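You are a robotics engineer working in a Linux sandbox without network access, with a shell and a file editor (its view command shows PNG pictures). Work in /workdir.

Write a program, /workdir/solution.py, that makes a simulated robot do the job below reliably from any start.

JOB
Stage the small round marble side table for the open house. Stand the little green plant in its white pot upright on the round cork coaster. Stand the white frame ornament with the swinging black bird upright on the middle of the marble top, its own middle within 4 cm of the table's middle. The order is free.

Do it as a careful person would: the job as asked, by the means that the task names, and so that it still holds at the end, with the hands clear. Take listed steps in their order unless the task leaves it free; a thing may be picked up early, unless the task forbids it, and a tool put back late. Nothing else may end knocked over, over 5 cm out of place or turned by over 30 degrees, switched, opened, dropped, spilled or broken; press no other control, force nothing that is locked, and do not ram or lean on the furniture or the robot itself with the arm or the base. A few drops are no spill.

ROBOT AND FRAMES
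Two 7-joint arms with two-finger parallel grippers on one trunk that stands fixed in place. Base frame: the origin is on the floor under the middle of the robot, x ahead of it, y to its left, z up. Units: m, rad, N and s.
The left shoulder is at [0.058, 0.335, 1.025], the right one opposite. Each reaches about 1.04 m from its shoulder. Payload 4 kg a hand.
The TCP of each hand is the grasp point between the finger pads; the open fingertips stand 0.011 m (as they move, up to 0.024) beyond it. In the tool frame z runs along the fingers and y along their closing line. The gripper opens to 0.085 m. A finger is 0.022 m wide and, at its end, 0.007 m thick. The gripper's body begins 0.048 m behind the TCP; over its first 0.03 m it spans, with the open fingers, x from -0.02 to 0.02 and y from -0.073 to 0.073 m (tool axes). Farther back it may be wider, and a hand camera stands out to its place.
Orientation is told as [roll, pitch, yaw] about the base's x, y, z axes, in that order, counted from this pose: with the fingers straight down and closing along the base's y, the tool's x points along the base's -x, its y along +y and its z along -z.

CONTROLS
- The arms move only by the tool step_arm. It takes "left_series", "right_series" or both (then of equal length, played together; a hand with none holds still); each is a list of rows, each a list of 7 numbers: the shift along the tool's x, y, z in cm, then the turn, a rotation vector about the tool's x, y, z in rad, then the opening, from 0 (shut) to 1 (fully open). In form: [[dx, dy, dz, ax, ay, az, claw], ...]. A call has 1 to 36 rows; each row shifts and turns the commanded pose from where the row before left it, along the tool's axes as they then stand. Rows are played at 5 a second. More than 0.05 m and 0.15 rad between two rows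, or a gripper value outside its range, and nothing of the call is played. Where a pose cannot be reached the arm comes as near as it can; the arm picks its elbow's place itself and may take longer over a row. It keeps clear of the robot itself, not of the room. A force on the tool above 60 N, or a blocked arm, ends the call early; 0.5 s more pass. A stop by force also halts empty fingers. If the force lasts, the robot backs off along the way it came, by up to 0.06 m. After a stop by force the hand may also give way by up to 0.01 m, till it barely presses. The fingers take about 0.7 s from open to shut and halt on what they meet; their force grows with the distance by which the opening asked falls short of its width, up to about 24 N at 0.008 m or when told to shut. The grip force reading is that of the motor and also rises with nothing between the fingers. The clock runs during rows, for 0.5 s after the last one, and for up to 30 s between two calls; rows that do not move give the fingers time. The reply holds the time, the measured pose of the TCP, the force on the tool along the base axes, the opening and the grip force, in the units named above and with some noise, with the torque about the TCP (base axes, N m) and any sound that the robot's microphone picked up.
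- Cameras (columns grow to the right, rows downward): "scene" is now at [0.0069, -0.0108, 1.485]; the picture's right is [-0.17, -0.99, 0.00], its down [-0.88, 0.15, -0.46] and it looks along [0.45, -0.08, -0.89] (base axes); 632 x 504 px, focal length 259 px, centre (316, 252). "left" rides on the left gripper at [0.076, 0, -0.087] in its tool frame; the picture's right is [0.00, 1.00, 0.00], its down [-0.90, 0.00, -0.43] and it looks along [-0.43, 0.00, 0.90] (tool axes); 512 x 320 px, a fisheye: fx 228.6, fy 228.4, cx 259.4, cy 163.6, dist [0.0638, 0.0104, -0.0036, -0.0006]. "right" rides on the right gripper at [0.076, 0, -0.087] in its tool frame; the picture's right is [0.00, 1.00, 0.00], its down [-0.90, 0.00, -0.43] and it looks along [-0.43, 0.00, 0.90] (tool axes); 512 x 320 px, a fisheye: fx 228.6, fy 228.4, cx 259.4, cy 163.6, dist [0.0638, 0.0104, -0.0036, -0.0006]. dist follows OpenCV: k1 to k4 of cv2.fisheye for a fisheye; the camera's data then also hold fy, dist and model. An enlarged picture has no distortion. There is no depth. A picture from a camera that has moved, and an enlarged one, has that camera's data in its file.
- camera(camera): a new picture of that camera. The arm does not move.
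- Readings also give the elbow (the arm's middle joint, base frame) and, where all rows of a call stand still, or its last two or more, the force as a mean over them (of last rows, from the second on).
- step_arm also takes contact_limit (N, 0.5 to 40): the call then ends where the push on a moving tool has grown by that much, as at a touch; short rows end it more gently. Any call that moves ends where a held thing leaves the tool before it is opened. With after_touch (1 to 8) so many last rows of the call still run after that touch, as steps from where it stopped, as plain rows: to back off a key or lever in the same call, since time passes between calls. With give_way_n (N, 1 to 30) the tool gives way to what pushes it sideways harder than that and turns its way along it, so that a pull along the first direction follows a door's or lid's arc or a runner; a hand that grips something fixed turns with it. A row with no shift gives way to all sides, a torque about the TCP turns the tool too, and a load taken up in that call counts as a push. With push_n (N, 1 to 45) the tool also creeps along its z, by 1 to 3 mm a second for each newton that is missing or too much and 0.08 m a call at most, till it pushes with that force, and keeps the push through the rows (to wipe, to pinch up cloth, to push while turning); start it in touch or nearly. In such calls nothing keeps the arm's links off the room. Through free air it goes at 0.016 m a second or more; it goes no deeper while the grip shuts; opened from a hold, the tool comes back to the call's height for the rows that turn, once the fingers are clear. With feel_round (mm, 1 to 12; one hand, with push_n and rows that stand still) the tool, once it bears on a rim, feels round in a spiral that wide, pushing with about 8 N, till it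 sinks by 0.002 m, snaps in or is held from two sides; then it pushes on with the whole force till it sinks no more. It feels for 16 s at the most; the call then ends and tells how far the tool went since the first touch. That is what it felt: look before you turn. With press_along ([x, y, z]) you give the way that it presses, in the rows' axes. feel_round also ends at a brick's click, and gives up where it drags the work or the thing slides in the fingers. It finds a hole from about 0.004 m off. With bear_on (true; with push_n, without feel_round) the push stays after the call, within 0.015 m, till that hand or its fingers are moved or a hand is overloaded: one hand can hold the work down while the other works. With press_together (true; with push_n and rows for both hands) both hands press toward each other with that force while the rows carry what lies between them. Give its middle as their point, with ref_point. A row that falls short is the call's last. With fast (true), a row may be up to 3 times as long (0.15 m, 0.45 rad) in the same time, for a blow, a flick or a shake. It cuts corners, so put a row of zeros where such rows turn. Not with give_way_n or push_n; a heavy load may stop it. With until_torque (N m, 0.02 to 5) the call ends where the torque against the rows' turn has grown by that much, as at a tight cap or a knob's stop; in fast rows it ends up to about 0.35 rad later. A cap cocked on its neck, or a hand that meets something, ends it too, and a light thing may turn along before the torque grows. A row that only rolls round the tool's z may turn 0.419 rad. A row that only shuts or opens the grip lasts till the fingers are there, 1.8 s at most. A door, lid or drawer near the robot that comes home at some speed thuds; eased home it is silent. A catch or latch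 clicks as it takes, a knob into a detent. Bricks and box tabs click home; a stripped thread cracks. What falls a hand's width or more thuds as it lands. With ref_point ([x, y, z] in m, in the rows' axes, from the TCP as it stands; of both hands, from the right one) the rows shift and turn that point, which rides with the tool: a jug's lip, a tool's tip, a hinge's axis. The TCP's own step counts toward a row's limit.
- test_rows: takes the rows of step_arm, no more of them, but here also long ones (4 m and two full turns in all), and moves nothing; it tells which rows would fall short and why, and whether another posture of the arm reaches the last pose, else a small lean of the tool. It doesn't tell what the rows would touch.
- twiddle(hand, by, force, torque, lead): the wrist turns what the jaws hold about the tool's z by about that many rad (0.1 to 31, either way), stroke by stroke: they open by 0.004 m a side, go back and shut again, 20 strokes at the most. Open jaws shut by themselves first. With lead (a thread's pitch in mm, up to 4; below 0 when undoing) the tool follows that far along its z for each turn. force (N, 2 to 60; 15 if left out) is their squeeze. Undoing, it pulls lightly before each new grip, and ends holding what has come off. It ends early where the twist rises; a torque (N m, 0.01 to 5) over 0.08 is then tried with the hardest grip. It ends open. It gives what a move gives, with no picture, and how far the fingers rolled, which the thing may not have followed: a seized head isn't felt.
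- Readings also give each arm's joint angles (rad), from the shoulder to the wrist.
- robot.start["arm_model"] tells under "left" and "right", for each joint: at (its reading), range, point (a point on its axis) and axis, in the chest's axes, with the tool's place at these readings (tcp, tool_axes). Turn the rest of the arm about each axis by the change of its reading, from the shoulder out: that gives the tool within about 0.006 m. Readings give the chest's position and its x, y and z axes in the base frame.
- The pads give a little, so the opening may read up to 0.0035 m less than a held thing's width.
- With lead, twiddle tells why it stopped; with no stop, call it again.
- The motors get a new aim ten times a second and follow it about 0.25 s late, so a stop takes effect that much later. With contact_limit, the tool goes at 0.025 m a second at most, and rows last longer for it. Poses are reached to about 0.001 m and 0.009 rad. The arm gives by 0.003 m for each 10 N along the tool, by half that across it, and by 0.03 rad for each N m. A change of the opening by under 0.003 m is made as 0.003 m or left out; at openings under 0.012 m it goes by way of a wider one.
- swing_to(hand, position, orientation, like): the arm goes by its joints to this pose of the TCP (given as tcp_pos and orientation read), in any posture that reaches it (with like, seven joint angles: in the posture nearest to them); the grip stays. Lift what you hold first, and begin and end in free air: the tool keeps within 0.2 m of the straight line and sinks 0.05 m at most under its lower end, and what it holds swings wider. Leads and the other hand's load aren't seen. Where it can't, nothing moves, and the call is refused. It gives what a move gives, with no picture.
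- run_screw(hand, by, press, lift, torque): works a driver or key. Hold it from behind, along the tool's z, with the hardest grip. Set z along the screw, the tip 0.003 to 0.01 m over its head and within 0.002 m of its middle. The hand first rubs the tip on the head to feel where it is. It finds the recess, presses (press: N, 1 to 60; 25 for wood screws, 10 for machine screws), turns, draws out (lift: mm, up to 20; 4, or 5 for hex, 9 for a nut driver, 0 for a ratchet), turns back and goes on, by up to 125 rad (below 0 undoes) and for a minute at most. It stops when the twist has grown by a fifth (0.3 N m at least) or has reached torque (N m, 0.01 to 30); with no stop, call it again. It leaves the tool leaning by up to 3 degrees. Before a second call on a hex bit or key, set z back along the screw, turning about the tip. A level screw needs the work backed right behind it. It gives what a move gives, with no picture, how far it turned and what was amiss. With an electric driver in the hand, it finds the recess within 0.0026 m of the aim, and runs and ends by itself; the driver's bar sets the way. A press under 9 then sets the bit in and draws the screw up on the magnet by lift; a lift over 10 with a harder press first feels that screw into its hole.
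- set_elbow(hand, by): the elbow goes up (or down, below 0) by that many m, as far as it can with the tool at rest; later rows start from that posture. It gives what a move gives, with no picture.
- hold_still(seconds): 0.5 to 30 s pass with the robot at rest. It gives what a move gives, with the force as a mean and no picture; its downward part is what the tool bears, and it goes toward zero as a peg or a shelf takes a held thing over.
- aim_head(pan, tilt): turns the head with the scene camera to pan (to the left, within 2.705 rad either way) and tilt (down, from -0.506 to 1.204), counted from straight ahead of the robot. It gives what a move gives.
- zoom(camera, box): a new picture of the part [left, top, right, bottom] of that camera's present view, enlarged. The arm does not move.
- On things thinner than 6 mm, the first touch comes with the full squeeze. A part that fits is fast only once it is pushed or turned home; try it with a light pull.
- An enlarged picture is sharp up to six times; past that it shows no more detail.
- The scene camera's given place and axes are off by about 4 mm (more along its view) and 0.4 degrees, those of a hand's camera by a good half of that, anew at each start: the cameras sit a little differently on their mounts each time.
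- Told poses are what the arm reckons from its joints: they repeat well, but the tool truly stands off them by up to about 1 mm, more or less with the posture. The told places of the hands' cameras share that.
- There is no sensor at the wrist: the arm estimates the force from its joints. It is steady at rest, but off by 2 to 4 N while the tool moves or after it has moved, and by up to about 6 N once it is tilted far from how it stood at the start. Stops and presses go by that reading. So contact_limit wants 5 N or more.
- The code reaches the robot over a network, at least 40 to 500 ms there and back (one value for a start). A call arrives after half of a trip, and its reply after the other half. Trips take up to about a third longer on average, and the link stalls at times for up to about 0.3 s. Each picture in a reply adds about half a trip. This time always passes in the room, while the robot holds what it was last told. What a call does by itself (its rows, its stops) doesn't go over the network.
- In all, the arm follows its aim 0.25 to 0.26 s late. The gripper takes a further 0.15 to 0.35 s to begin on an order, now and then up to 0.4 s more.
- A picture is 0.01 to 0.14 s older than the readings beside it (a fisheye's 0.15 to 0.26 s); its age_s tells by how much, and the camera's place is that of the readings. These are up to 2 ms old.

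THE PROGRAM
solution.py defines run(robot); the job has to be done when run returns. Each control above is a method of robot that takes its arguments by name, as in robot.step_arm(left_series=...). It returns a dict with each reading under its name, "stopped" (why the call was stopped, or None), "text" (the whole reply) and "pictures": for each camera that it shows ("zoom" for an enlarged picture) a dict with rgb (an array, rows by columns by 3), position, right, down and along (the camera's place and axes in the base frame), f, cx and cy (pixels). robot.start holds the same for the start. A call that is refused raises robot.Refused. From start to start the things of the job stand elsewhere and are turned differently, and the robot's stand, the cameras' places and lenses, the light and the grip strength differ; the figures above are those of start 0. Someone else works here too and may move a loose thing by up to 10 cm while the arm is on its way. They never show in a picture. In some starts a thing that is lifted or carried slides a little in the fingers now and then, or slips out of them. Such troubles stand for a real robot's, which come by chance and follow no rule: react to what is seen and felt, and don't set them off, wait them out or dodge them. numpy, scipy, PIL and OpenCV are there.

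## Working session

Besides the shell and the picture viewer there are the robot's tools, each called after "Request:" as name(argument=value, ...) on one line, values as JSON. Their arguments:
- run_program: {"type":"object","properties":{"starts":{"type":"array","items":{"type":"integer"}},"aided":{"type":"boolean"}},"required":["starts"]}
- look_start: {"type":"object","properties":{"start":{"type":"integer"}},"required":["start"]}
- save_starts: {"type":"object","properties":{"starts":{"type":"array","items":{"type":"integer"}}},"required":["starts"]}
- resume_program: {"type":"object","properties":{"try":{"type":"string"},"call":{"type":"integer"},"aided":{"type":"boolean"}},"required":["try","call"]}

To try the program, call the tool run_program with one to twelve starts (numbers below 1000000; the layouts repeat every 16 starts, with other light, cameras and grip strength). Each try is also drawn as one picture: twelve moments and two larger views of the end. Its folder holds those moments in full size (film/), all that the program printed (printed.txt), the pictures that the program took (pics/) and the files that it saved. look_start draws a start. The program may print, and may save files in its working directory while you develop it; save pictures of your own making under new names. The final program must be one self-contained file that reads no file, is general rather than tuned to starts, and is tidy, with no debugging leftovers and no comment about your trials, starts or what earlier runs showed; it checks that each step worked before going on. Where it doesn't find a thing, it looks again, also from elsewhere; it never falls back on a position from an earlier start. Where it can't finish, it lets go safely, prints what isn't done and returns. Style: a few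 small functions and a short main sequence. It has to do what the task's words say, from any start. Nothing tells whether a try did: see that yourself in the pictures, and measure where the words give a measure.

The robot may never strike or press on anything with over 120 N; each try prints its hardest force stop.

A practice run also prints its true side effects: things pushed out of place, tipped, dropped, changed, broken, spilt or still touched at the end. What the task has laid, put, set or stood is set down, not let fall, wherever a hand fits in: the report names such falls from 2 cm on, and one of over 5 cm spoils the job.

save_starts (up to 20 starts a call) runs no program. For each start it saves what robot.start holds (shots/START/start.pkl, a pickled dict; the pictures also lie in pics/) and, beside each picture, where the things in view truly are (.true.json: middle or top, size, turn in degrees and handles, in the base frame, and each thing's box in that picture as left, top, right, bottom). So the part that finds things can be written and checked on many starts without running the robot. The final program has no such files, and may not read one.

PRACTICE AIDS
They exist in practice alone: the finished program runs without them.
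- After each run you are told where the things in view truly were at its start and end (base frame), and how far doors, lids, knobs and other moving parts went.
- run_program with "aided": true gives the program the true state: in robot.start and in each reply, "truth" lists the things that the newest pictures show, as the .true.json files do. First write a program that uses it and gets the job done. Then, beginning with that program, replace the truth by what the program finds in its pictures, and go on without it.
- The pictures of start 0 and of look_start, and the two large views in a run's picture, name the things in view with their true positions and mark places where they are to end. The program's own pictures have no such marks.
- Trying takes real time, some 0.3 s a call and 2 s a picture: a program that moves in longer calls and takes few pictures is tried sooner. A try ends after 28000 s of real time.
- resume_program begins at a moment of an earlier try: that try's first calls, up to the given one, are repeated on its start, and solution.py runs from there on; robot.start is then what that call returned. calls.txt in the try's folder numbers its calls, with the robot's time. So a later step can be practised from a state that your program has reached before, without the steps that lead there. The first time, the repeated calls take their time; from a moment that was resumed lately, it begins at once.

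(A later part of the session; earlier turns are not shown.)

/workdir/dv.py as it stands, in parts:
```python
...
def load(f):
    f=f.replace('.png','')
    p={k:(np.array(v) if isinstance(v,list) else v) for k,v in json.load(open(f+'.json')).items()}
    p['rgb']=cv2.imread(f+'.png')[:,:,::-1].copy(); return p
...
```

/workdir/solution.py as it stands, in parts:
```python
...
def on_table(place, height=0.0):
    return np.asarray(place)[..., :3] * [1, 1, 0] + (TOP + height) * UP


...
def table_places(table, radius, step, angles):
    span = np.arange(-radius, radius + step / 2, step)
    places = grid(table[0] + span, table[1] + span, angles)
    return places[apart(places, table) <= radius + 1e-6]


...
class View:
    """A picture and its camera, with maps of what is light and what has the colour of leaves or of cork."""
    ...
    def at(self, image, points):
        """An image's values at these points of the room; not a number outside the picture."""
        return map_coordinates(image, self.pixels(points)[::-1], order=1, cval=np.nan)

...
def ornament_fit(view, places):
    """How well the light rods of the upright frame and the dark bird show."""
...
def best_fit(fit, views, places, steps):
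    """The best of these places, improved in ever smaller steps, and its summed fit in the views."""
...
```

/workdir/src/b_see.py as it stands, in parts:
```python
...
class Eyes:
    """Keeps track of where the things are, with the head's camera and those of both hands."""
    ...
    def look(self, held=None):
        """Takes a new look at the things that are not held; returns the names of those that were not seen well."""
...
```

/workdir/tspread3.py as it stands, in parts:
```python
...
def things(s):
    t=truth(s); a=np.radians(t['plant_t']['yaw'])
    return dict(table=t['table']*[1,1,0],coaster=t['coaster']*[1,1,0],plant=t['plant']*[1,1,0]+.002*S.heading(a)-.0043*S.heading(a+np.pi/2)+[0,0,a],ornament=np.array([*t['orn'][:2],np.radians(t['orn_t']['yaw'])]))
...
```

Request:
run_program(starts=[208,209,210,211,212,213,214,215], aided=false)

```text
start 208: the program ran to its end; ended at 198 s after 119 calls; force stops 0; side effects: none; picture: runs/040_start208/film.png
truly, at the start (base frame, m): potted succulent middle [0.486, 0.114, 0.605], turned -45.0 degrees; coaster top [0.527, -0.054, 0.536], turned 35.0 degrees; swing ornament middle [0.637, 0.065, 0.659], turned 46.0 degrees; marble side table top [0.569, -0.006, 0.53], turned -45.0 degrees; bird swing middle [0.638, 0.064, 0.634], turned to -1.9 degrees (shut -70.0, open 70.0); coaster middle [0.527, -0.054, 0.533], turned 35.0 degrees
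truly, at the end (base frame, m): potted succulent middle [0.526, -0.049, 0.611], turned -37.0 degrees; swing ornament middle [0.59, 0.013, 0.659], turned -38.0 degrees; marble side table top [0.569, -0.006, 0.53], turned -45.0 degrees; bird swing middle [0.591, 0.013, 0.634], turned to -1.4 degrees (shut -70.0, open 70.0); coaster middle [0.526, -0.054, 0.533], turned 35.0 degrees
truly, parts that move: bird swing turns from -70 (shut) to 70 (open) degrees: -1.9 at the start, -1.9 to -0.6 on the way, -1.4 at the end
Done: the plant stands on the middle of the coaster.
Done: the ornament stands on the middle of the table.

start 209: the program ran to its end; ended at 210 s after 123 calls; force stops 0; side effects: none; picture: runs/040_start209/film.png
truly, at the start (base frame, m): potted succulent middle [0.481, 0.133, 0.605], turned -45.0 degrees; coaster top [0.43, -0.048, 0.536], turned -45.0 degrees; swing ornament middle [0.629, -0.092, 0.659], turned -69.0 degrees; marble side table top [0.564, 0.013, 0.53], turned -45.0 degrees; bird swing middle [0.629, -0.093, 0.634], turned to -1.9 degrees (shut -70.0, open 70.0); coaster middle [0.43, -0.048, 0.533], turned -45.0 degrees
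truly, at the end (base frame, m): potted succulent middle [0.433, -0.04, 0.611], turned -50.0 degrees; swing ornament middle [0.568, 0.013, 0.659], turned -70.0 degrees; marble side table top [0.564, 0.013, 0.53], turned -45.0 degrees; bird swing middle [0.568, 0.013, 0.634], turned to -1.5 degrees (shut -70.0, open 70.0); coaster middle [0.429, -0.049, 0.533], turned -45.0 degrees
truly, parts that move: bird swing turns from -70 (shut) to 70 (open) degrees: -1.9 at the start, -2.2 to -1.5 on the way, -1.5 at the end
Looking again: the things have been moved.
Done: the plant stands on the middle of the coaster.
Done: the ornament stands on the middle of the table.

start 210: the program ran to its end; ended at 211 s after 112 calls; force stops 0; side effects: none; picture: runs/040_start210/film.png
truly, at the start (base frame, m): potted succulent middle [0.475, 0.116, 0.605], turned 36.0 degrees; coaster top [0.416, -0.049, 0.536], turned -76.0 degrees; swing ornament middle [0.618, -0.075, 0.659], turned -149.0 degrees; marble side table top [0.532, 0.045, 0.53], turned -45.0 degrees; bird swing middle [0.617, -0.074, 0.634], turned to -1.9 degrees (shut -70.0, open 70.0); coaster middle [0.416, -0.049, 0.533], turned -76.0 degrees
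truly, at the end (base frame, m): potted succulent middle [0.413, -0.048, 0.611], turned 38.0 degrees; swing ornament middle [0.535, 0.051, 0.659], turned -92.0 degrees; marble side table top [0.532, 0.045, 0.53], turned -45.0 degrees; bird swing middle [0.535, 0.05, 0.634], turned to -1.6 degrees (shut -70.0, open 70.0); coaster middle [0.415, -0.049, 0.533], turned -76.0 degrees
truly, parts that move: bird swing turns from -70 (shut) to 70 (open) degrees: -1.9 at the start, -2.5 to -1.6 on the way, -1.6 at the end
Done: the plant stands on the middle of the coaster.
Done: the ornament stands on the middle of the table.

start 211: the program ran to its end; ended at 184 s after 112 calls; force stops 0; side effects: none; picture: runs/040_start211/film.png
truly, at the start (base frame, m): potted succulent middle [0.718, 0.231, 0.605], turned 155.0 degrees; coaster top [0.659, 0.061, 0.536], turned -45.0 degrees; swing ornament middle [0.878, 0.137, 0.659], turned 36.0 degrees; marble side table top [0.754, 0.172, 0.53], turned -45.0 degrees; coaster middle [0.659, 0.061, 0.533], turned -45.0 degrees
truly, at the end (base frame, m): potted succulent middle [0.658, 0.051, 0.611], turned 154.0 degrees; swing ornament middle [0.76, 0.168, 0.659], turned 1.0 degrees; marble side table top [0.754, 0.172, 0.53], turned -45.0 degrees; bird swing middle [0.761, 0.168, 0.634], turned to -1.5 degrees (shut -70.0, open 70.0); coaster middle [0.658, 0.061, 0.533], turned -45.0 degrees
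truly, parts that move: bird swing turns from -70 (shut) to 70 (open) degrees: -1.9 at the start, -1.9 to -1.2 on the way, -1.5 at the end
Done: the plant stands on the middle of the coaster.
Done: the ornament stands on the middle of the table.

start 212: the program ran to its end; ended at 173 s after 116 calls; force stops 0; side effects: none; picture: runs/040_start212/film.png
truly, at the start (base frame, m): potted succulent middle [0.737, 0.05, 0.605], turned 48.0 degrees; coaster top [0.636, -0.075, 0.536], turned -32.0 degrees; swing ornament middle [0.805, -0.081, 0.659], turned -143.0 degrees; marble side table top [0.681, -0.033, 0.53], turned -45.0 degrees; coaster middle [0.636, -0.075, 0.533], turned -32.0 degrees
truly, at the end (base frame, m): potted succulent middle [0.631, -0.074, 0.611], turned 49.0 degrees; swing ornament middle [0.711, -0.012, 0.659], turned -56.0 degrees; bird swing middle [0.712, -0.012, 0.634], turned to -1.2 degrees (shut -70.0, open 70.0); coaster middle [0.635, -0.075, 0.533], turned -32.0 degrees
truly, parts that move: bird swing turns from -70 (shut) to 70 (open) degrees: -1.9 at the start, -2.7 to -1.2 on the way, -1.2 at the end
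Done: the plant stands on the middle of the coaster.
Done: the ornament stands on the middle of the table.

start 213: the program ran to its end; ended at 220 s after 121 calls; force stops 0; side effects: none; picture: runs/040_start213/film.png
truly, at the start (base frame, m): potted succulent middle [0.665, 0.242, 0.605], turned 128.0 degrees; coaster top [0.567, 0.102, 0.536], turned 68.0 degrees; swing ornament middle [0.782, 0.143, 0.659], turned 41.0 degrees; marble side table top [0.654, 0.142, 0.53], turned -45.0 degrees; coaster middle [0.567, 0.102, 0.533], turned 68.0 degrees; bird swing middle [0.783, 0.142, 0.634], turned to -1.9 degrees (shut -70.0, open 70.0)
truly, at the end (base frame, m): potted succulent middle [0.57, 0.092, 0.611], turned 120.0 degrees; swing ornament middle [0.662, 0.153, 0.659], turned 116.0 degrees; marble side table top [0.654, 0.142, 0.53], turned -45.0 degrees; bird swing middle [0.662, 0.154, 0.634], turned to -1.8 degrees (shut -70.0, open 70.0); coaster middle [0.567, 0.102, 0.533], turned 68.0 degrees
truly, parts that move: bird swing turns from -70 (shut) to 70 (open) degrees: -1.9 at the start, -2 to -0.9 on the way, -1.8 at the end
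Looking again: the things have been moved.
Done: the plant stands on the middle of the coaster.
Done: the ornament stands on the middle of the table.

start 214: the program ran to its end; ended at 188 s after 119 calls; force stops 0; side effects: none; picture: runs/040_start214/film.png
truly, at the start (base frame, m): potted succulent middle [0.645, 0.265, 0.605], turned -144.0 degrees; coaster top [0.636, 0.031, 0.536], turned 121.0 degrees; swing ornament middle [0.802, 0.157, 0.659], turned 147.0 degrees; marble side table top [0.678, 0.166, 0.53], turned -45.0 degrees; coaster middle [0.636, 0.031, 0.533], turned 121.0 degrees; bird swing middle [0.802, 0.158, 0.634], turned to -1.9 degrees (shut -70.0, open 70.0); marble side table middle [0.678, 0.166, 0.265], turned -45.0 degrees
truly, at the end (base frame, m): potted succulent middle [0.637, 0.021, 0.611], turned -176.0 degrees; swing ornament middle [0.681, 0.163, 0.659], turned 147.0 degrees; marble side table top [0.678, 0.166, 0.53], turned -45.0 degrees; bird swing middle [0.68, 0.163, 0.634], turned to -1.3 degrees (shut -70.0, open 70.0); coaster middle [0.636, 0.03, 0.533], turned 121.0 degrees
truly, parts that move: bird swing turns from -70 (shut) to 70 (open) degrees: -1.9 at the start, -1.9 to -0.7 on the way, -1.3 at the end
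Done: the plant stands on the middle of the coaster.
Done: the ornament stands on the middle of the table.

start 215: the program ran to its end; ended at 199 s after 112 calls; force stops 0; side effects: none; picture: runs/040_start215/film.png
truly, at the start (base frame, m): potted succulent middle [0.597, 0.111, 0.605], turned -16.0 degrees; coaster top [0.523, -0.072, 0.536], turned -17.0 degrees; swing ornament middle [0.728, -0.014, 0.659], turned -127.0 degrees; marble side table top [0.605, 0.043, 0.53], turned -45.0 degrees; coaster middle [0.523, -0.072, 0.533], turned -17.0 degrees; bird swing middle [0.727, -0.014, 0.634], turned to -1.9 degrees (shut -70.0, open 70.0)
truly, at the end (base frame, m): potted succulent middle [0.524, -0.066, 0.611], turned -25.0 degrees; swing ornament middle [0.604, 0.046, 0.659], turned -70.0 degrees; marble side table top [0.605, 0.043, 0.53], turned -45.0 degrees; bird swing middle [0.604, 0.046, 0.634], turned to -1.4 degrees (shut -70.0, open 70.0); coaster middle [0.523, -0.071, 0.533], turned -17.0 degrees
truly, parts that move: bird swing turns from -70 (shut) to 70 (open) degrees: -1.9 at the start, -2.3 to -1.1 on the way, -1.4 at the end
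Done: the plant stands on the middle of the coaster.
Done: the ornament stands on the middle of the table.
```

Request:
run_program(starts=[216,217,218,219,220,221,222,223], aided=false)

```text
start 216: the program ran to its end; ended at 393 s after 219 calls; force stops 0; side effects: none; picture: runs/041_start216/film.png
truly, at the start (base frame, m): potted succulent middle [0.447, 0.111, 0.605], turned -45.0 degrees; coaster top [0.494, -0.119, 0.536], turned 122.0 degrees; swing ornament middle [0.624, 0.005, 0.659], turned 54.0 degrees; marble side table top [0.53, -0.009, 0.53], turned -45.0 degrees; bird swing middle [0.625, 0.005, 0.634], turned to -1.9 degrees (shut -70.0, open 70.0); coaster middle [0.494, -0.119, 0.533], turned 122.0 degrees
truly, at the end (base frame, m): potted succulent middle [0.492, -0.117, 0.611], turned -63.0 degrees; swing ornament middle [0.532, -0.014, 0.659], turned -6.0 degrees; marble side table top [0.53, -0.009, 0.53], turned -45.0 degrees; bird swing middle [0.532, -0.015, 0.634], turned to -1.9 degrees (shut -70.0, open 70.0); coaster middle [0.494, -0.119, 0.533], turned 122.0 degrees
truly, parts that move: bird swing turns from -70 (shut) to 70 (open) degrees: -1.9 at the start, -1.9 to -0.2 on the way, -1.9 at the end
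Looking again: the things have been moved.
Looking again: the hands lost their hold on the pot.
Looking again: the ornament has slid down in the fingers.
Looking again: the ornament has slid down in the fingers.
Done: the plant stands on the middle of the coaster.
Done: the ornament stands on the middle of the table.

start 217: the program ran to its end; ended at 178 s after 111 calls; force stops 0; side effects: none; picture: runs/041_start217/film.png
truly, at the start (base frame, m): potted succulent middle [0.501, 0.158, 0.605], turned 44.0 degrees; coaster top [0.479, -0.049, 0.536], turned 42.0 degrees; swing ornament middle [0.622, 0.082, 0.659], turned 64.0 degrees; marble side table top [0.579, 0.069, 0.53], turned -45.0 degrees; bird swing middle [0.623, 0.082, 0.634], turned to -1.9 degrees (shut -70.0, open 70.0); coaster middle [0.479, -0.049, 0.533], turned 42.0 degrees
truly, at the end (base frame, m): potted succulent middle [0.477, -0.051, 0.611], turned 30.0 degrees; swing ornament middle [0.582, 0.071, 0.659], turned 96.0 degrees; marble side table top [0.579, 0.069, 0.53], turned -45.0 degrees; bird swing middle [0.582, 0.072, 0.634], turned to -1.6 degrees (shut -70.0, open 70.0); coaster middle [0.478, -0.048, 0.533], turned 42.0 degrees
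truly, parts that move: bird swing turns from -70 (shut) to 70 (open) degrees: -1.9 at the start, -1.9 to -0.4 on the way, -1.6 at the end
Done: the plant stands on the middle of the coaster.
Done: the ornament stands on the middle of the table.

start 218: the program ran to its end; ended at 185 s after 107 calls; force stops 0; side effects: none; picture: runs/041_start218/film.png
truly, at the start (base frame, m): potted succulent middle [0.463, 0.038, 0.605], turned -45.0 degrees; coaster top [0.441, -0.168, 0.536], turned -167.0 degrees; swing ornament middle [0.609, -0.088, 0.659], turned -34.0 degrees; marble side table top [0.546, -0.083, 0.53], turned -45.0 degrees; bird swing middle [0.609, -0.089, 0.634], turned to -1.9 degrees (shut -70.0, open 70.0); coaster middle [0.441, -0.168, 0.533], turned -167.0 degrees; marble side table middle [0.546, -0.083, 0.265], turned -45.0 degrees
truly, at the end (base frame, m): potted succulent middle [0.446, -0.162, 0.611], turned -48.0 degrees; swing ornament middle [0.548, -0.081, 0.659], turned -34.0 degrees; marble side table top [0.546, -0.083, 0.53], turned -45.0 degrees; bird swing middle [0.548, -0.082, 0.634], turned to -1.7 degrees (shut -70.0, open 70.0); coaster middle [0.441, -0.168, 0.533], turned -167.0 degrees
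truly, parts that move: bird swing turns from -70 (shut) to 70 (open) degrees: -1.9 at the start, -2.3 to -1.7 on the way, -1.7 at the end
Done: the plant stands on the middle of the coaster.
Done: the ornament stands on the middle of the table.

start 219: the program ran to its end; ended at 179 s after 110 calls; force stops 0; side effects: none; picture: runs/041_start219/film.png
truly, at the start (base frame, m): potted succulent middle [0.562, 0.202, 0.605], turned 73.0 degrees; coaster top [0.479, 0.045, 0.536], turned -45.0 degrees; swing ornament middle [0.653, 0.02, 0.659], turned -138.0 degrees; marble side table top [0.613, 0.105, 0.53], turned -45.0 degrees; bird swing middle [0.652, 0.02, 0.634], turned to -1.9 degrees (shut -70.0, open 70.0); coaster middle [0.479, 0.045, 0.533], turned -45.0 degrees; marble side table middle [0.613, 0.105, 0.265], turned -45.0 degrees
truly, at the end (base frame, m): potted succulent middle [0.476, 0.036, 0.611], turned 75.0 degrees; swing ornament middle [0.615, 0.112, 0.659], turned -106.0 degrees; marble side table top [0.613, 0.105, 0.53], turned -45.0 degrees; bird swing middle [0.616, 0.112, 0.634], turned to -1.3 degrees (shut -70.0, open 70.0); coaster middle [0.478, 0.045, 0.533], turned -45.0 degrees
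truly, parts that move: bird swing turns from -70 (shut) to 70 (open) degrees: -1.9 at the start, -2 to -1.3 on the way, -1.3 at the end
Done: the plant stands on the middle of the coaster.
Done: the ornament stands on the middle of the table.

start 220: the program ran to its end; ended at 298 s after 178 calls; force stops 0; side effects: none; picture: runs/041_start220/film.png
truly, at the start (base frame, m): potted succulent middle [0.459, 0.104, 0.605], turned -45.0 degrees; coaster top [0.483, -0.159, 0.536], turned -166.0 degrees; swing ornament middle [0.63, 0.024, 0.659], turned 34.0 degrees; marble side table top [0.542, -0.016, 0.53], turned -45.0 degrees; bird swing middle [0.631, 0.023, 0.634], turned to -1.9 degrees (shut -70.0, open 70.0); coaster middle [0.483, -0.159, 0.533], turned -166.0 degrees; marble side table middle [0.542, -0.016, 0.265], turned -45.0 degrees
truly, at the end (base frame, m): potted succulent middle [0.485, -0.156, 0.611], turned -69.0 degrees; swing ornament middle [0.543, -0.014, 0.659], turned 24.0 degrees; marble side table top [0.542, -0.016, 0.53], turned -45.0 degrees; bird swing middle [0.543, -0.014, 0.634], turned to -1.5 degrees (shut -70.0, open 70.0); coaster middle [0.483, -0.159, 0.533], turned -166.0 degrees
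truly, parts that move: bird swing turns from -70 (shut) to 70 (open) degrees: -1.9 at the start, -1.9 to -1.3 on the way, -1.5 at the end
Looking again: the hands lost their hold on the pot.
Looking again: the ornament has slid down in the fingers.
Looking again: the ornament has slid down in the fingers.
Done: the plant stands on the middle of the coaster.
Done: the ornament stands on the middle of the table.

start 221: the program ran to its end; ended at 268 s after 185 calls; force stops 0; side effects: none; picture: runs/041_start221/film.png
truly, at the start (base frame, m): potted succulent middle [0.704, 0.062, 0.605], turned -172.0 degrees; coaster top [0.619, -0.095, 0.536], turned -45.0 degrees; swing ornament middle [0.767, -0.116, 0.659], turned -137.0 degrees; marble side table top [0.753, -0.034, 0.53], turned -45.0 degrees; coaster middle [0.619, -0.095, 0.533], turned -45.0 degrees; bird swing middle [0.766, -0.115, 0.634], turned to -1.9 degrees (shut -70.0, open 70.0)
truly, at the end (base frame, m): potted succulent middle [0.619, -0.099, 0.611], turned -171.0 degrees; swing ornament middle [0.751, -0.032, 0.659], turned -107.0 degrees; marble side table top [0.753, -0.034, 0.53], turned -45.0 degrees; bird swing middle [0.751, -0.033, 0.634], turned to -1.4 degrees (shut -70.0, open 70.0); coaster middle [0.619, -0.096, 0.533], turned -44.0 degrees
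truly, parts that move: bird swing turns from -70 (shut) to 70 (open) degrees: -1.9 at the start, -2.2 to -1.4 on the way, -1.4 at the end
Looking again: the hands lost their hold on the pot.
Looking again: the hands lost their hold on the pot.
Done: the plant stands on the middle of the coaster.
Done: the ornament stands on the middle of the table.

start 222: the program ran to its end; ended at 220 s after 123 calls; force stops 0; side effects: none; picture: runs/041_start222/film.png
truly, at the start (base frame, m): potted succulent middle [0.534, 0.093, 0.605], turned 42.0 degrees; coaster top [0.425, -0.118, 0.536], turned -43.0 degrees; swing ornament middle [0.632, -0.078, 0.659], turned 48.0 degrees; marble side table top [0.495, 0.026, 0.53], turned -45.0 degrees; bird swing middle [0.633, -0.078, 0.634], turned to -1.9 degrees (shut -70.0, open 70.0); coaster middle [0.425, -0.118, 0.533], turned -43.0 degrees; marble side table middle [0.495, 0.026, 0.265], turned -45.0 degrees
truly, at the end (base frame, m): potted succulent middle [0.424, -0.118, 0.611], turned 30.0 degrees; swing ornament middle [0.495, 0.026, 0.659], turned 24.0 degrees; marble side table top [0.495, 0.026, 0.53], turned -45.0 degrees; bird swing middle [0.496, 0.027, 0.634], turned to -1.5 degrees (shut -70.0, open 70.0); coaster middle [0.425, -0.118, 0.533], turned -43.0 degrees
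truly, parts that move: bird swing turns from -70 (shut) to 70 (open) degrees: -1.9 at the start, -3.1 to -1.5 on the way, -1.5 at the end
Done: the plant stands on the middle of the coaster.
Done: the ornament stands on the middle of the table.

start 223: the program ran to its end; ended at 413 s after 208 calls; force stops 0; side effects: none; picture: runs/041_start223/film.png
truly, at the start (base frame, m): potted succulent middle [0.591, 0.044, 0.605], turned -149.0 degrees; coaster top [0.48, -0.107, 0.536], turned 118.0 degrees; swing ornament middle [0.684, -0.065, 0.659], turned 45.0 degrees; marble side table top [0.585, 0.002, 0.53], turned -45.0 degrees; bird swing middle [0.685, -0.066, 0.634], turned to -1.9 degrees (shut -70.0, open 70.0); coaster middle [0.48, -0.107, 0.533], turned 118.0 degrees; marble side table middle [0.585, 0.002, 0.265], turned -45.0 degrees
truly, at the end (base frame, m): potted succulent middle [0.482, -0.108, 0.611], turned -172.0 degrees; swing ornament middle [0.584, 0.007, 0.659], turned 94.0 degrees; marble side table top [0.585, 0.002, 0.53], turned -45.0 degrees; bird swing middle [0.584, 0.007, 0.634], turned to -1.4 degrees (shut -70.0, open 70.0); coaster middle [0.48, -0.106, 0.533], turned 118.0 degrees
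truly, parts that move: bird swing turns from -70 (shut) to 70 (open) degrees: -1.9 at the start, -1.9 to -0.2 on the way, -1.4 at the end
Looking again: the things have been moved.
Looking again: the ornament has been moved.
Looking again: the ornament has been moved.
Looking again: the ornament has been moved.
Done: the plant stands on the middle of the coaster.
Done: the ornament stands on the middle of the table.
```

View /workdir/runs/040_start212/film.png

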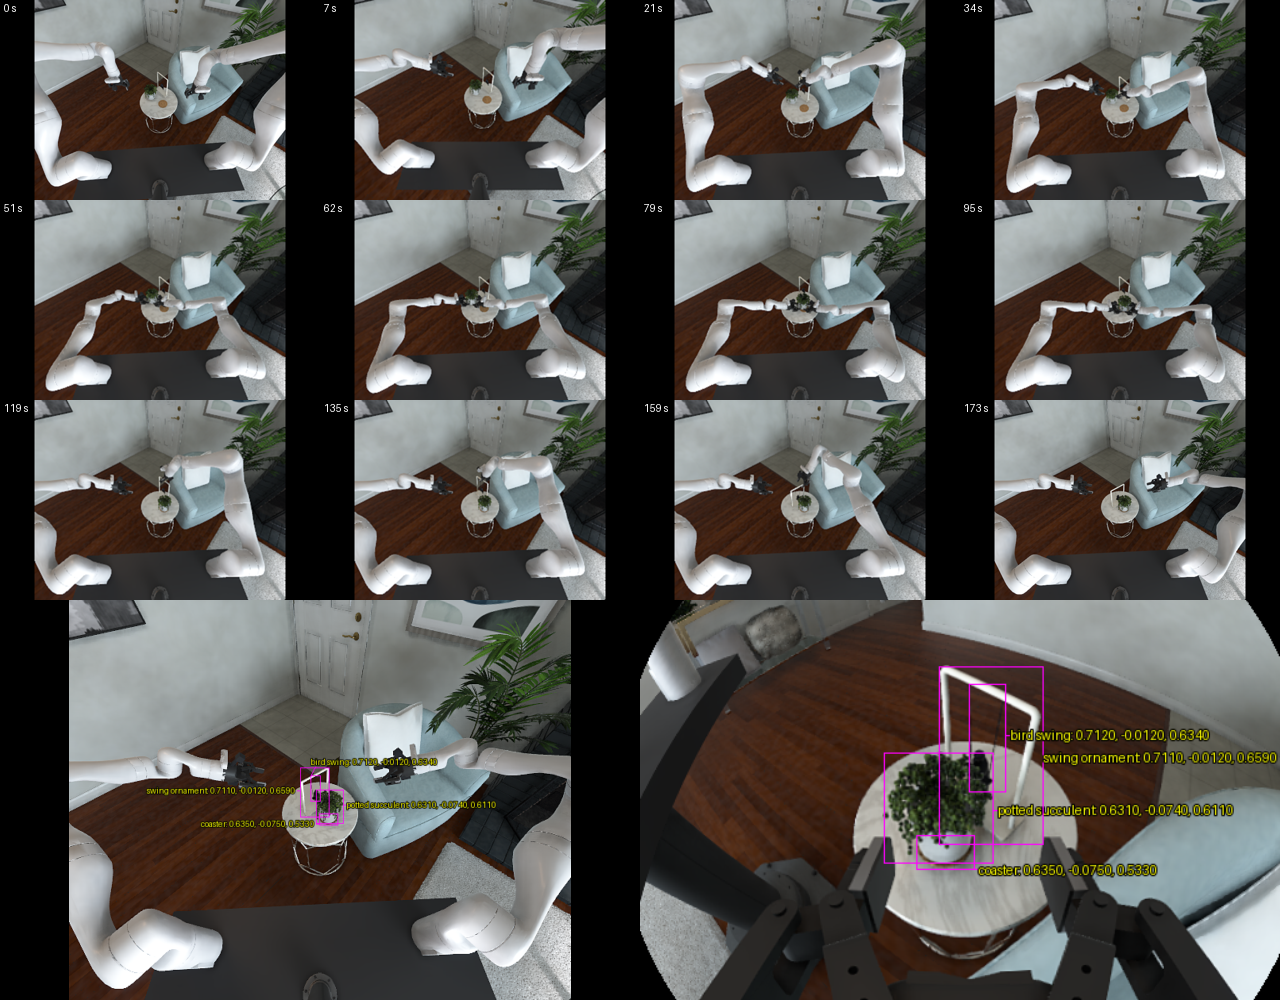

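```bash
cd /workdir; ls runs/041_start223 runs/041_start223/pics | head -40; cat runs/041_start223/calls.txt | cut -c1-150 | sed -n 1,215p
```

```text
runs/041_start223:
calls.txt
film
film.png
pics
printed.txt
solution.py

runs/041_start223/pics:
000_left.json
000_left.png
000_right.json
000_right.png
000_scene.json
000_scene.png
002_scene.json
002_scene.png
011_scene.json
011_scene.png
012_zoom.json
012_zoom.png
013_left.json
013_left.png
014_right.json
014_right.png
016_zoom.json
016_zoom.png
017_left.json
017_left.png
018_right.json
018_right.png
021_zoom.json
021_zoom.png
022_left.json
022_left.png
023_right.json
023_right.png
026_zoom.json
026_zoom.png
027_left.json
1 1.4 s aim_head
2 1.8 s camera
3 3.7 s step_arm
4 8.2 s swing_to
5 10.1 s step_arm
6 14.4 s swing_to
7 16.0 s step_arm
8 17.4 s aim_head
9 17.9 s camera
10 18.5 s zoom
11 19.1 s camera
12 19.6 s camera
13 20.9 s step_arm
14 21.3 s zoom
15 21.9 s camera
16 22.4 s camera
17 35.7 s step_arm
18 36.1 s zoom
19 36.7 s camera
20 37.2 s camera
21 43.8 s step_arm
22 44.2 s zoom
23 44.7 s camera
24 45.3 s camera
25 51.5 s step_arm
26 51.9 s zoom
27 52.4 s camera
28 53.0 s camera
29 58.3 s step_arm
30 61.5 s step_arm
31 62.0 s zoom
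32 62.6 s camera
33 63.1 s camera
34 75.3 s step_arm
35 75.7 s zoom
36 76.3 s camera
37 76.9 s camera
38 83.4 s step_arm
39 83.8 s zoom
40 84.3 s camera
41 84.9 s camera
42 91.1 s step_arm
43 91.5 s zoom
44 92.0 s camera
45 92.6 s camera
46 99.1 s step_arm
47 99.5 s zoom
48 100.1 s camera
49 100.6 s camera
50 106.6 s step_arm
51 106.9 s zoom
52 107.6 s camera
53 108.2 s camera
54 113.4 s step_arm
55 115.9 s step_arm
56 119.2 s step_arm
57 121.3 s step_arm
58 122.7 s step_arm
59 124.4 s step_arm
60 126.1 s step_arm
61 127.6 s step_arm
62 129.7 s step_arm
63 132.6 s step_arm
64 134.2 s step_arm
65 141.8 s swing_to
66 143.6 s step_arm
67 144.1 s zoom
68 144.8 s camera
69 145.3 s camera
70 152.4 s step_arm
71 152.8 s zoom
72 153.4 s camera
73 153.9 s camera
74 161.3 s step_arm
75 161.7 s zoom
76 162.2 s camera
77 162.8 s camera
78 168.9 s step_arm
79 169.3 s zoom
80 169.8 s camera
81 170.4 s camera
82 177.0 s step_arm
83 177.3 s zoom
84 177.9 s camera
85 178.5 s camera
86 184.5 s step_arm
87 184.9 s zoom
88 185.6 s camera
89 186.1 s camera
90 191.3 s step_arm
91 194.2 s step_arm
92 195.7 s step_arm
93 197.8 s step_arm
94 198.2 s zoom
95 198.8 s camera
96 199.3 s camera
97 205.0 s step_arm
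98 205.4 s zoom
99 206.0 s camera
100 206.6 s camera
101 212.1 s step_arm
102 212.4 s zoom
103 213.0 s camera
104 213.6 s camera
105 219.0 s step_arm
106 219.4 s zoom
107 219.9 s camera
108 220.5 s camera
109 225.9 s step_arm
110 226.3 s zoom
111 226.9 s camera
112 227.5 s camera
113 233.0 s step_arm
114 233.5 s zoom
115 234.1 s camera
116 234.8 s camera
117 239.1 s step_arm
118 239.6 s zoom
119 240.1 s camera
120 240.7 s camera
121 245.2 s step_arm
122 246.7 s step_arm
123 249.0 s step_arm
124 250.7 s step_arm
125 252.2 s step_arm
126 254.3 s step_arm
127 257.1 s step_arm
128 260.0 s step_arm
129 260.5 s zoom
130 261.1 s camera
131 261.7 s camera
132 267.0 s step_arm
133 271.9 s swing_to
134 274.1 s step_arm
135 274.5 s zoom
136 275.0 s camera
137 275.6 s camera
138 280.3 s step_arm
139 281.4 s step_arm
140 287.3 s swing_to
141 289.5 s step_arm
142 289.9 s zoom
143 290.4 s camera
144 291.1 s camera
145 295.6 s step_arm
146 300.3 s swing_to
147 301.7 s step_arm
148 302.1 s zoom
149 302.7 s camera
150 303.3 s camera
151 308.1 s step_arm
152 309.1 s step_arm
153 314.1 s swing_to
154 315.9 s step_arm
155 316.3 s zoom
156 316.9 s camera
157 317.6 s camera
158 322.0 s step_arm
159 327.3 s swing_to
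160 328.8 s step_arm
161 329.2 s zoom
162 329.8 s camera
163 330.4 s camera
164 335.0 s step_arm
165 336.1 s step_arm
166 341.3 s swing_to
167 343.0 s step_arm
168 343.3 s zoom
169 343.9 s camera
170 344.5 s camera
171 348.9 s step_arm
172 353.8 s swing_to
173 355.3 s step_arm
174 355.8 s zoom
175 356.3 s camera
176 357.0 s camera
177 362.7 s step_arm
178 363.1 s zoom
179 363.7 s camera
180 364.3 s camera
181 369.5 s step_arm
182 369.9 s zoom
183 370.5 s camera
184 371.1 s camera
185 374.8 s step_arm
186 377.3 s step_arm
187 379.1 s step_arm
188 380.8 s step_arm
189 381.2 s zoom
190 381.8 s camera
191 382.4 s camera
192 384.5 s step_arm
193 386.2 s step_arm
194 387.9 s step_arm
195 389.6 s step_arm
196 391.4 s step_arm
197 393.1 s step_arm
198 394.8 s step_arm
199 396.2 s step_arm
200 398.7 s step_arm
201 401.1 s step_arm
202 403.3 s step_arm
203 404.9 s step_arm
204 409.6 s swing_to
205 411.3 s step_arm
206 411.6 s zoom
207 412.2 s camera
208 412.8 s camera
```

View /workdir/runs/041_start223/film.png

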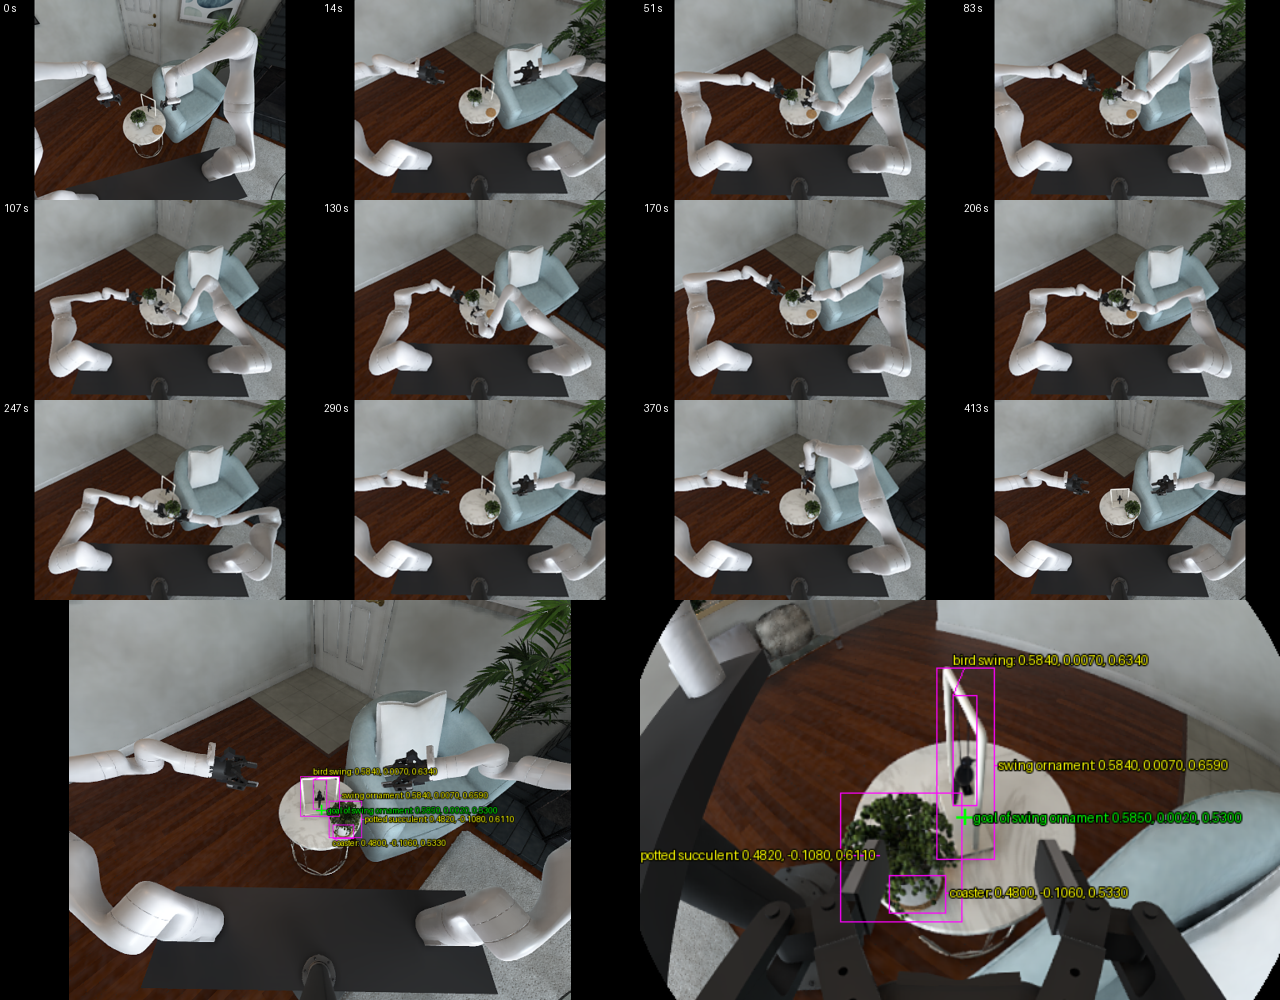

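```bash
cd /workdir; cat src/x_debug.py; grep -n "show(\|DEBUG" src/[a-e]_{head,plan,move,see,main}.py 2>/dev/null; cat dv.py | head -40
```

```text
import pickle
QUIET=('pressed','oopen','ogrip','ocarry','carry','part','wider','oset'); LAST={}; LOG=[]
def truth(arms):
    t=arms.now.get('truth') or []
    for x in (t['things'] if isinstance(t,dict) else t):
        n=x['name']
        if n=='marble side table': LAST['table']=np.array([*(x.get('top') or x['centre'])[:2],0])
        if n=='coaster': LAST['coaster']=np.array([*(x.get('top') or x['centre'])[:2],0])
        if n=='potted succulent':
            a=np.radians(x['yaw']); LAST['plant']=np.array([*x['centre'][:2],a])+.002*heading(a)-.0043*heading(a+np.pi/2); LAST['pt']=x
        if n=='swing ornament': LAST['ornament']=np.array([*x['centre'][:2],np.radians(x['yaw'])]); LAST['ot']=x
        if n=='bird swing': LAST['bird']=x.get('now')
    return dict(LAST)
def show(arms,tag,cr=None,extra=''):
    t=truth(arms); r=arms.now
    if 'pt' not in t: return
    p,o=t['pt'],t['ot']
    if cr is None:
        h=min(HANDS,key=lambda h:apart(arms.pose(h)[0],t['ornament'])); q=(arms.pose(h)[0]-on_table(t['ornament'],BAR_H))*1e3
        s=f"tcp-bar {q.round()} z{(o['centre'][2]-.659)*1e3:.0f} t{o['tilt']} bird{t['bird']} w{r[h+'_gripper_width']*1e3:.1f} f{r[h+'_contact_force']} off{apart(t['ornament'],t['table'])*1e3:.0f}"
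    else:
        pl=cradled_places(arms,cr); q=(t['plant']-pl.mean(0))[:2]*1e3; e=(t['plant']-t['coaster'])*1e3
        s=f"g{apart(*pl)*1e3:.0f} d{q[0]:.0f},{q[1]:.0f} z{(p['centre'][2]-.605)*1e3:.0f} t{p['tilt']} y{p['yaw']:.0f} F{r['left_grasp_force']:.0f},{r['right_grasp_force']:.0f} w{r['left_gripper_width']/.085:.2f},{r['right_gripper_width']/.085:.2f} f{np.hypot(*r['left_contact_force'][:2]):.0f},{np.hypot(*r['right_contact_force'][:2]):.0f} e{e[0]:.0f},{e[1]:.0f}"
    line=f"{tag} {r['time_s']:.0f}s {s} {extra} {(r['stopped'] or '')[11:55]}"
    open('detail.txt','a').write(line+'\n')
    if tag not in QUIET: print(line)
def finish(arms):
    t=truth(arms)
    if 'pt' in t: print('END plant %.0f ornament %.0f'%(1e3*apart(t['plant'],t['coaster']),1e3*apart(t['ornament'],t['table'])))
    pickle.dump(LOG,open('log.pkl','wb'))

def _spy():
    view0=Eyes.view; NEW=[]
    def view(self,camera,box=None):
        v=view0(self,camera,box); truth(self.arms); NEW.append((camera,v.lens)); return v
    Eyes.view=view
    def wrap(name):
        f0=getattr(Eyes,name)
        def f(self,*a,**k):
            NEW.clear()
            try: r=f0(self,*a,**k)
            finally:
                arms=self.arms; t=truth(arms)
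                LOG.append(dict(tag=name,held=k.get('held'),views=dict(NEW),truth=t,things=dict(self.things),poses={h:arms.pose(h) for h in HANDS},claw=dict(arms.claw),time=arms.now['time_s']))
            s=f"{name} {len(LOG)-1} {arms.now['time_s']:.0f}s {'-'+''.join(sorted(x[0] for x in r)) if isinstance(r,set) else ''}"
            for n,m in (('table',0),('coaster',0),('plant',360),('ornament',180)):
                if n in self.things and n!=k.get('held') and (n!='table' or name=='find_table'):
                    d=self.things[n]-t.get(n,0); s+=f" {n[0]}({d[0]*1e3:.0f},{d[1]*1e3:.0f}"+(f",{(np.degrees(d[2])+m/2)%m-m/2:.0f})" if m else ')')
            open('detail.txt','a').write(s+'\n')
            return r
        setattr(Eyes,name,f)
    for n in ('look','find_table'): wrap(n)
_spy()
src/e_main.py:26:        show(arms, "STOP", cradle)
src/e_main.py:52:        show(arms, "closed", cradle)
src/e_main.py:60:    show(arms, "pressed", cradle)
src/e_main.py:77:        show(arms, "carry", cradle, f"h{eyes.pot_height(things['plant'])*1e3:.0f}")
src/e_main.py:99:            show(arms, "set", cradle)
src/e_main.py:111:            show(arms, "wider", cradle)
src/e_main.py:115:            show(arms, "part", cradle)
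src/e_main.py:175:    show(arms, "ogrip")
src/e_main.py:179:        show(arms, "ocarry")
src/e_main.py:181:            show(arms, "oslip")
src/e_main.py:197:    show(arms, "oset")
src/e_main.py:208:        show(arms, "oopen")
src/e_main.py:231:        print("plan", np.round(plan[0], 2), np.degrees(plan[1][:, 2]).round(), strand_room(plan[1][0], eyes.things["plant"], plan[0]).round(4))  # DEBUG
src/e_main.py:234:        print("PARK")  # DEBUG
src/e_main.py:252:    finish(arms)  # DEBUG
import json,numpy as np,cv2
from lib import *
def load(f):
    f=f.replace('.png','')
    p={k:(np.array(v) if isinstance(v,list) else v) for k,v in json.load(open(f+'.json')).items()}
    p['rgb']=cv2.imread(f+'.png')[:,:,::-1].copy(); return p
def circ(c,r,n=120):
    a=np.linspace(0,2*np.pi,n); return np.array(c)+r*np.stack([np.cos(a),np.sin(a),0*a],1)
def draw(im,p,X,col,s=1):
    uv=(proj(p,X)+.5)*s-.5
    cv2.polylines(im,[np.round(uv*16).astype(np.int32)],False,col,1,cv2.LINE_AA,4)
def big(p,s): return cv2.resize(p['rgb'][:,:,::-1],None,fx=s,fy=s,interpolation=cv2.INTER_CUBIC)
```

```bash
cd /workdir; cat > replay.py <<'P'
"""Replays the looks of an unaided try from its saved pictures."""
import sys,glob,re,json,numpy as np,cv2,importlib.util
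from dv import load
def module(path='/workdir/solution.py'):
    spec=importlib.util.spec_from_file_location('S',path); S=importlib.util.module_from_spec(spec); spec.loader.exec_module(S); return S
def triples(run):
    fs=sorted(glob.glob(run+'/pics/*.png')); out=[]
    for i,f in enumerate(fs):
        if f.endswith('_zoom.png'): out.append((f[-12:-9],{'scene':load(f),'left':load(fs[i+1]),'right':load(fs[i+2])}))
    return out
def calibrate(S,first,rough):
    V={c:S.View(p) for c,p in first.items()}
    places=S.table_places(rough,0.05,0.006,[0])
    table,fit=S.best_fit(S.table_fit,[V['left'],V['right']],places,S.FLAT_STEPS)
    marble=S.on_table(S.table_places(table,0.18,0.01,[0]))
    white={c:np.nanmedian([v.at(col,marble) for col in v.colours],axis=1) for c,v in V.items()}
    err={'scene':S.best_fit(S.table_fit,[V['scene']],places,S.FLAT_STEPS)[0]-table}
    return table,white,err
if __name__=='__main__':
    S=module(); T=triples(sys.argv[1]); rough=np.array([float(sys.argv[2]),float(sys.argv[3]),0])
    table,white,err=calibrate(S,T[0][1],rough); print('table',table,err)
    for n,t in T[1:]:
        V=[S.View(p,white[c],err.get(c,0.0)) for c,p in t.items()]
        o,f=S.best_fit(S.ornament_fit,V,S.table_places(table,0.184,0.008,np.radians(range(-90,90,6))),(0.004,0.004,0.05))
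        p,g=S.best_fit(S.crown_fit,V,S.table_places(table,0.184,0.008,[0]),S.FLAT_STEPS)
        print(n,'orn',(o[:2]*1e3).round(),np.degrees(o[2]).round(),round(f,2),[round(float(S.ornament_fit(v,o[None])[0]),2) for v in V],'plant',(p[:2]*1e3).round(),round(g,2))
P
python replay.py runs/041_start223 0.585 0.002; python replay.py runs/040_start212 0.681 -0.033
```

```text
table [0.585 0.003 0.   ] {'scene': array([0.005, 0.002, 0.   ])}
016 orn [680. -64.] 44.0 2.09 [0.85, 0.51, 0.73] plant [585.  48.] 2.0
021 orn [678. -63.] 45.0 1.69 [0.15, 0.59, 0.95] plant [587.  47.] 2.05
026 orn [680. -64.] 44.0 1.98 [0.66, 0.44, 0.88] plant [586.  48.] 2.02
031 orn [680. -64.] 44.0 1.74 [0.71, 0.49, 0.55] plant [622. 101.] 1.91
037 orn [680. -64.] 44.0 2.01 [0.85, 0.53, 0.64] plant [624. 104.] 2.04
042 orn [678. -62.] 47.0 1.28 [0.03, 0.52, 0.73] plant [624. 104.] 1.97
047 orn [681. -64.] 44.0 1.55 [0.36, 0.46, 0.73] plant [624. 104.] 2.03
052 orn [680. -64.] 44.0 1.44 [0.61, 0.39, 0.43] plant [625. 104.] 2.09
057 orn [680. -64.] 44.0 1.32 [0.85, 0.21, 0.26] plant [624. 104.] 2.08
062 orn [657. -61.] 43.0 0.71 [0.57, 0.0, 0.14] plant [623. 101.] 0.7
082 orn [680. -64.] 44.0 2.03 [0.85, 0.54, 0.64] plant [603.  77.] 2.06
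087 orn [679. -64.] 46.0 1.31 [0.35, 0.48, 0.48] plant [604.  77.] 2.14
092 orn [663. -11.] -1.0 1.02 [0.32, 0.18, 0.52] plant [603.  77.] 2.1
096 orn [680. -65.] 45.0 1.25 [0.54, 0.39, 0.33] plant [604.  77.] 2.13
101 orn [680. -64.] 44.0 1.21 [0.68, 0.29, 0.23] plant [606.  77.] 1.89
106 orn [679. -65.] 45.0 0.82 [0.67, 0.02, 0.12] plant [604.  77.] 0.77
114 orn [651. -61.] 42.0 0.65 [0.49, 0.09, 0.07] plant [625.  77.] 0.7
118 orn [678. -67.] 45.0 0.84 [0.76, 0.03, 0.05] plant [601.  41.] 0.72
123 orn [663. -14.] -1.0 0.72 [0.44, 0.16, 0.11] plant [578.   5.] 0.7
128 orn [654. -61.] 43.0 0.54 [0.49, 0.03, 0.02] plant [552. -30.] 0.68
132 orn [687. -12.] -3.0 0.6 [0.47, -0.04, 0.16] plant [527. -67.] 0.66
137 orn [659. -12.] -1.0 0.57 [0.49, -0.01, 0.08] plant [ 503. -100.] 0.64
141 orn [682. -14.] -1.0 0.51 [0.48, -0.01, 0.03] plant [ 496. -110.] 0.64
154 orn [680. -64.] 44.0 2.16 [0.83, 0.58, 0.76] plant [ 479. -102.] 1.73
161 orn [676. -64.] 46.0 1.65 [0.61, 0.56, 0.49] plant [ 482. -102.] 1.74
169 orn [680. -64.] 44.0 2.14 [0.82, 0.57, 0.75] plant [ 479. -103.] 1.78
175 orn [678. -65.] 44.0 1.5 [0.79, 0.51, 0.2] plant [ 482. -102.] 1.8
183 orn [679. -65.] 44.0 2.14 [0.84, 0.56, 0.74] plant [ 482. -102.] 1.77
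190 orn [677. -63.] 45.0 1.48 [0.58, 0.6, 0.3] plant [ 482. -101.] 1.77
197 orn [679. -65.] 44.0 2.14 [0.84, 0.56, 0.74] plant [ 482. -102.] 1.79
204 orn [677. -63.] 45.0 1.42 [0.57, 0.59, 0.25] plant [ 482. -102.] 1.8
208 orn [677. -65.] 46.0 1.61 [0.71, 0.53, 0.37] plant [ 482. -106.] 1.69
213 orn [678. -64.] 47.0 1.65 [0.69, 0.49, 0.46] plant [ 482. -102.] 1.64
220 orn [678. -64.] 43.0 1.03 [0.49, 0.43, 0.1] plant [ 483. -102.] 1.62
239 orn [580.   8.] -85.0 2.11 [0.89, 0.59, 0.63] plant [ 479. -102.] 1.75
table [ 0.683 -0.031  0.   ] {'scene': array([-0.005, -0.002,  0.   ])}
016 orn [804. -81.] 36.0 2.0 [0.65, 0.59, 0.75] plant [741.  46.] 1.92
021 orn [804. -79.] 36.0 1.36 [0.22, 0.64, 0.5] plant [741.  47.] 2.07
026 orn [803. -82.] 37.0 1.19 [0.19, 0.57, 0.42] plant [743.  47.] 1.94
031 orn [803. -80.] 37.0 1.11 [0.34, 0.52, 0.25] plant [743.  47.] 2.04
036 orn [802. -81.] 37.0 1.02 [0.43, 0.26, 0.32] plant [746.  48.] 1.82
041 orn [804. -81.] 37.0 0.68 [0.54, -0.02, 0.15] plant [742.  48.] 0.65
050 orn [808. -82.] 37.0 0.64 [0.63, -0.0, 0.01] plant [777.  50.] 0.61
055 orn [811. -81.] 37.0 0.73 [0.64, 0.01, 0.08] plant [741.  51.] 0.62
060 orn [781. -32.] -1.0 0.6 [0.61, 0.03, -0.05] plant [715.  12.] 0.61
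065 orn [806. -82.] 37.0 0.83 [0.58, 0.15, 0.09] plant [701. -25.] 0.62
070 orn [773. -32.] 1.0 0.61 [0.49, 0.1, 0.01] plant [678. -62.] 0.65
074 orn [780. -30.] -2.0 0.66 [0.55, 0.04, 0.06] plant [670. -75.] 0.65
088 orn [804. -80.] 36.0 1.9 [0.55, 0.61, 0.74] plant [641. -75.] 1.65
095 orn [802. -80.] 37.0 1.67 [0.45, 0.56, 0.66] plant [641. -75.] 1.56
100 orn [803. -79.] 37.0 1.56 [0.37, 0.53, 0.66] plant [640. -78.] 1.4
104 orn [803. -78.] 36.0 1.52 [0.41, 0.47, 0.64] plant [640. -82.] 1.26
112 orn [801. -78.] 35.0 1.15 [0.25, 0.43, 0.47] plant [642. -75.] 1.19
138 orn [708. -11.] -56.0 2.24 [0.78, 0.66, 0.8] plant [640. -77.] 1.51
```

```bash
cd /workdir; cat > replay2.py <<'P'
import sys; from replay import *
S=module(); T=triples(sys.argv[1]); rough=np.array([float(sys.argv[2]),float(sys.argv[3]),0])
table,white,err=calibrate(S,T[0][1],rough)
E=S.Eyes(None); E.things['table']=table
held=dict(a.split('=') for a in sys.argv[4:])
for n,t in T[1:]:
    E.views={c:S.View(p,white[c],err.get(c,0.0)) for c,p in t.items()}
    E.take_views=lambda table: list(E.views.values())
    m=E.look(held.get(n))
    o=E.things['ornament']; print(n,(o[:2]*1e3).round(),np.degrees(o[2]).round(),m)
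P
python replay2.py runs/041_start223 0.585 0.002 114=plant 118=plant 123=plant 128=plant 132=plant 137=plant 141=plant 220=ornament; ls runs | tail -80 | tr '\n' ' '; ls runs/039_start*/ | head -20
```

```text
016 [680. -64.] 44.0 set()
021 [678. -63.] 45.0 set()
026 [680. -64.] 44.0 set()
031 [657. -13.] 1.0 set()
037 [680. -64.] 44.0 set()
042 [678. -63.] 46.0 set()
047 [681. -64.] 46.0 set()
052 [679. -65.] 45.0 set()
057 [680. -64.] 45.0 {'coaster'}
062 [680. -64.] 45.0 {'ornament', 'coaster', 'plant'}
082 [680. -64.] 44.0 set()
087 [679. -64.] 46.0 set()
092 [679. -64.] 46.0 {'ornament'}
096 [680. -65.] 46.0 set()
101 [680. -64.] 45.0 {'coaster'}
106 [680. -64.] 45.0 {'ornament', 'coaster', 'plant'}
114 [680. -64.] 45.0 {'ornament', 'coaster'}
118 [680. -64.] 45.0 {'ornament', 'coaster'}
123 [680. -64.] 45.0 {'ornament', 'coaster'}
128 [680. -64.] 45.0 {'ornament', 'coaster'}
132 [680. -64.] 45.0 {'ornament', 'coaster'}
137 [680. -64.] 45.0 {'ornament', 'coaster'}
141 [680. -64.] 45.0 {'ornament', 'coaster'}
154 [680. -64.] 44.0 {'coaster'}
161 [691. -81.] 28.0 {'coaster'}
169 [679. -65.] 44.0 {'coaster'}
175 [690. -80.] 29.0 {'coaster'}
183 [679. -65.] 44.0 {'coaster'}
190 [690. -80.] 28.0 {'coaster'}
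197 [679. -65.] 44.0 {'coaster'}
204 [679. -64.] 44.0 {'coaster'}
208 [677. -65.] 46.0 {'coaster'}
213 [678. -64.] 46.0 {'coaster'}
220 [678. -64.] 46.0 {'coaster'}
239 [580.   8.] 95.0 {'coaster'}
025_start5 025_start6 026_start1 026_start10 027_start0 027_start15 027_start2 027_start7 028_start10 028_start13 028_start8 028_start9 029_start20 029_start3 029_start7 030_start3 031_start0 031_start20 031_start3 031_start7 032_start101 032_start102 032_start104 032_start105 032_start106 032_start107 032_start108 032_start109 032_start110 032_start111 032_start97 032_start98 033_start109 033_start111 033_start112 033_start115 033_start116 033_start119 033_start127 033_start131 033_start133 033_start9 034_start112 034_start115 034_start116 034_start133 034_start139 034_start144 034_start147 034_start148 035_start116 036_start133 037_start147 038_start112 039_start111 039_start116 039_start119 039_start12 039_start13 039_start131 039_start133 039_start143 039_start144 039_start147 040_start208 040_start209 040_start210 040_start211 040_start212 040_start213 040_start214 040_start215 041_start216 041_start217 041_start218 041_start219 041_start220 041_start221 041_start222 041_start223 runs/039_start111/:
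calls.txt
detail.txt
film
film.png
log.pkl
pics
printed.txt
solution.py

runs/039_start116/:
calls.txt
detail.txt
film
film.png
log.pkl
pics
printed.txt
solution.py
```

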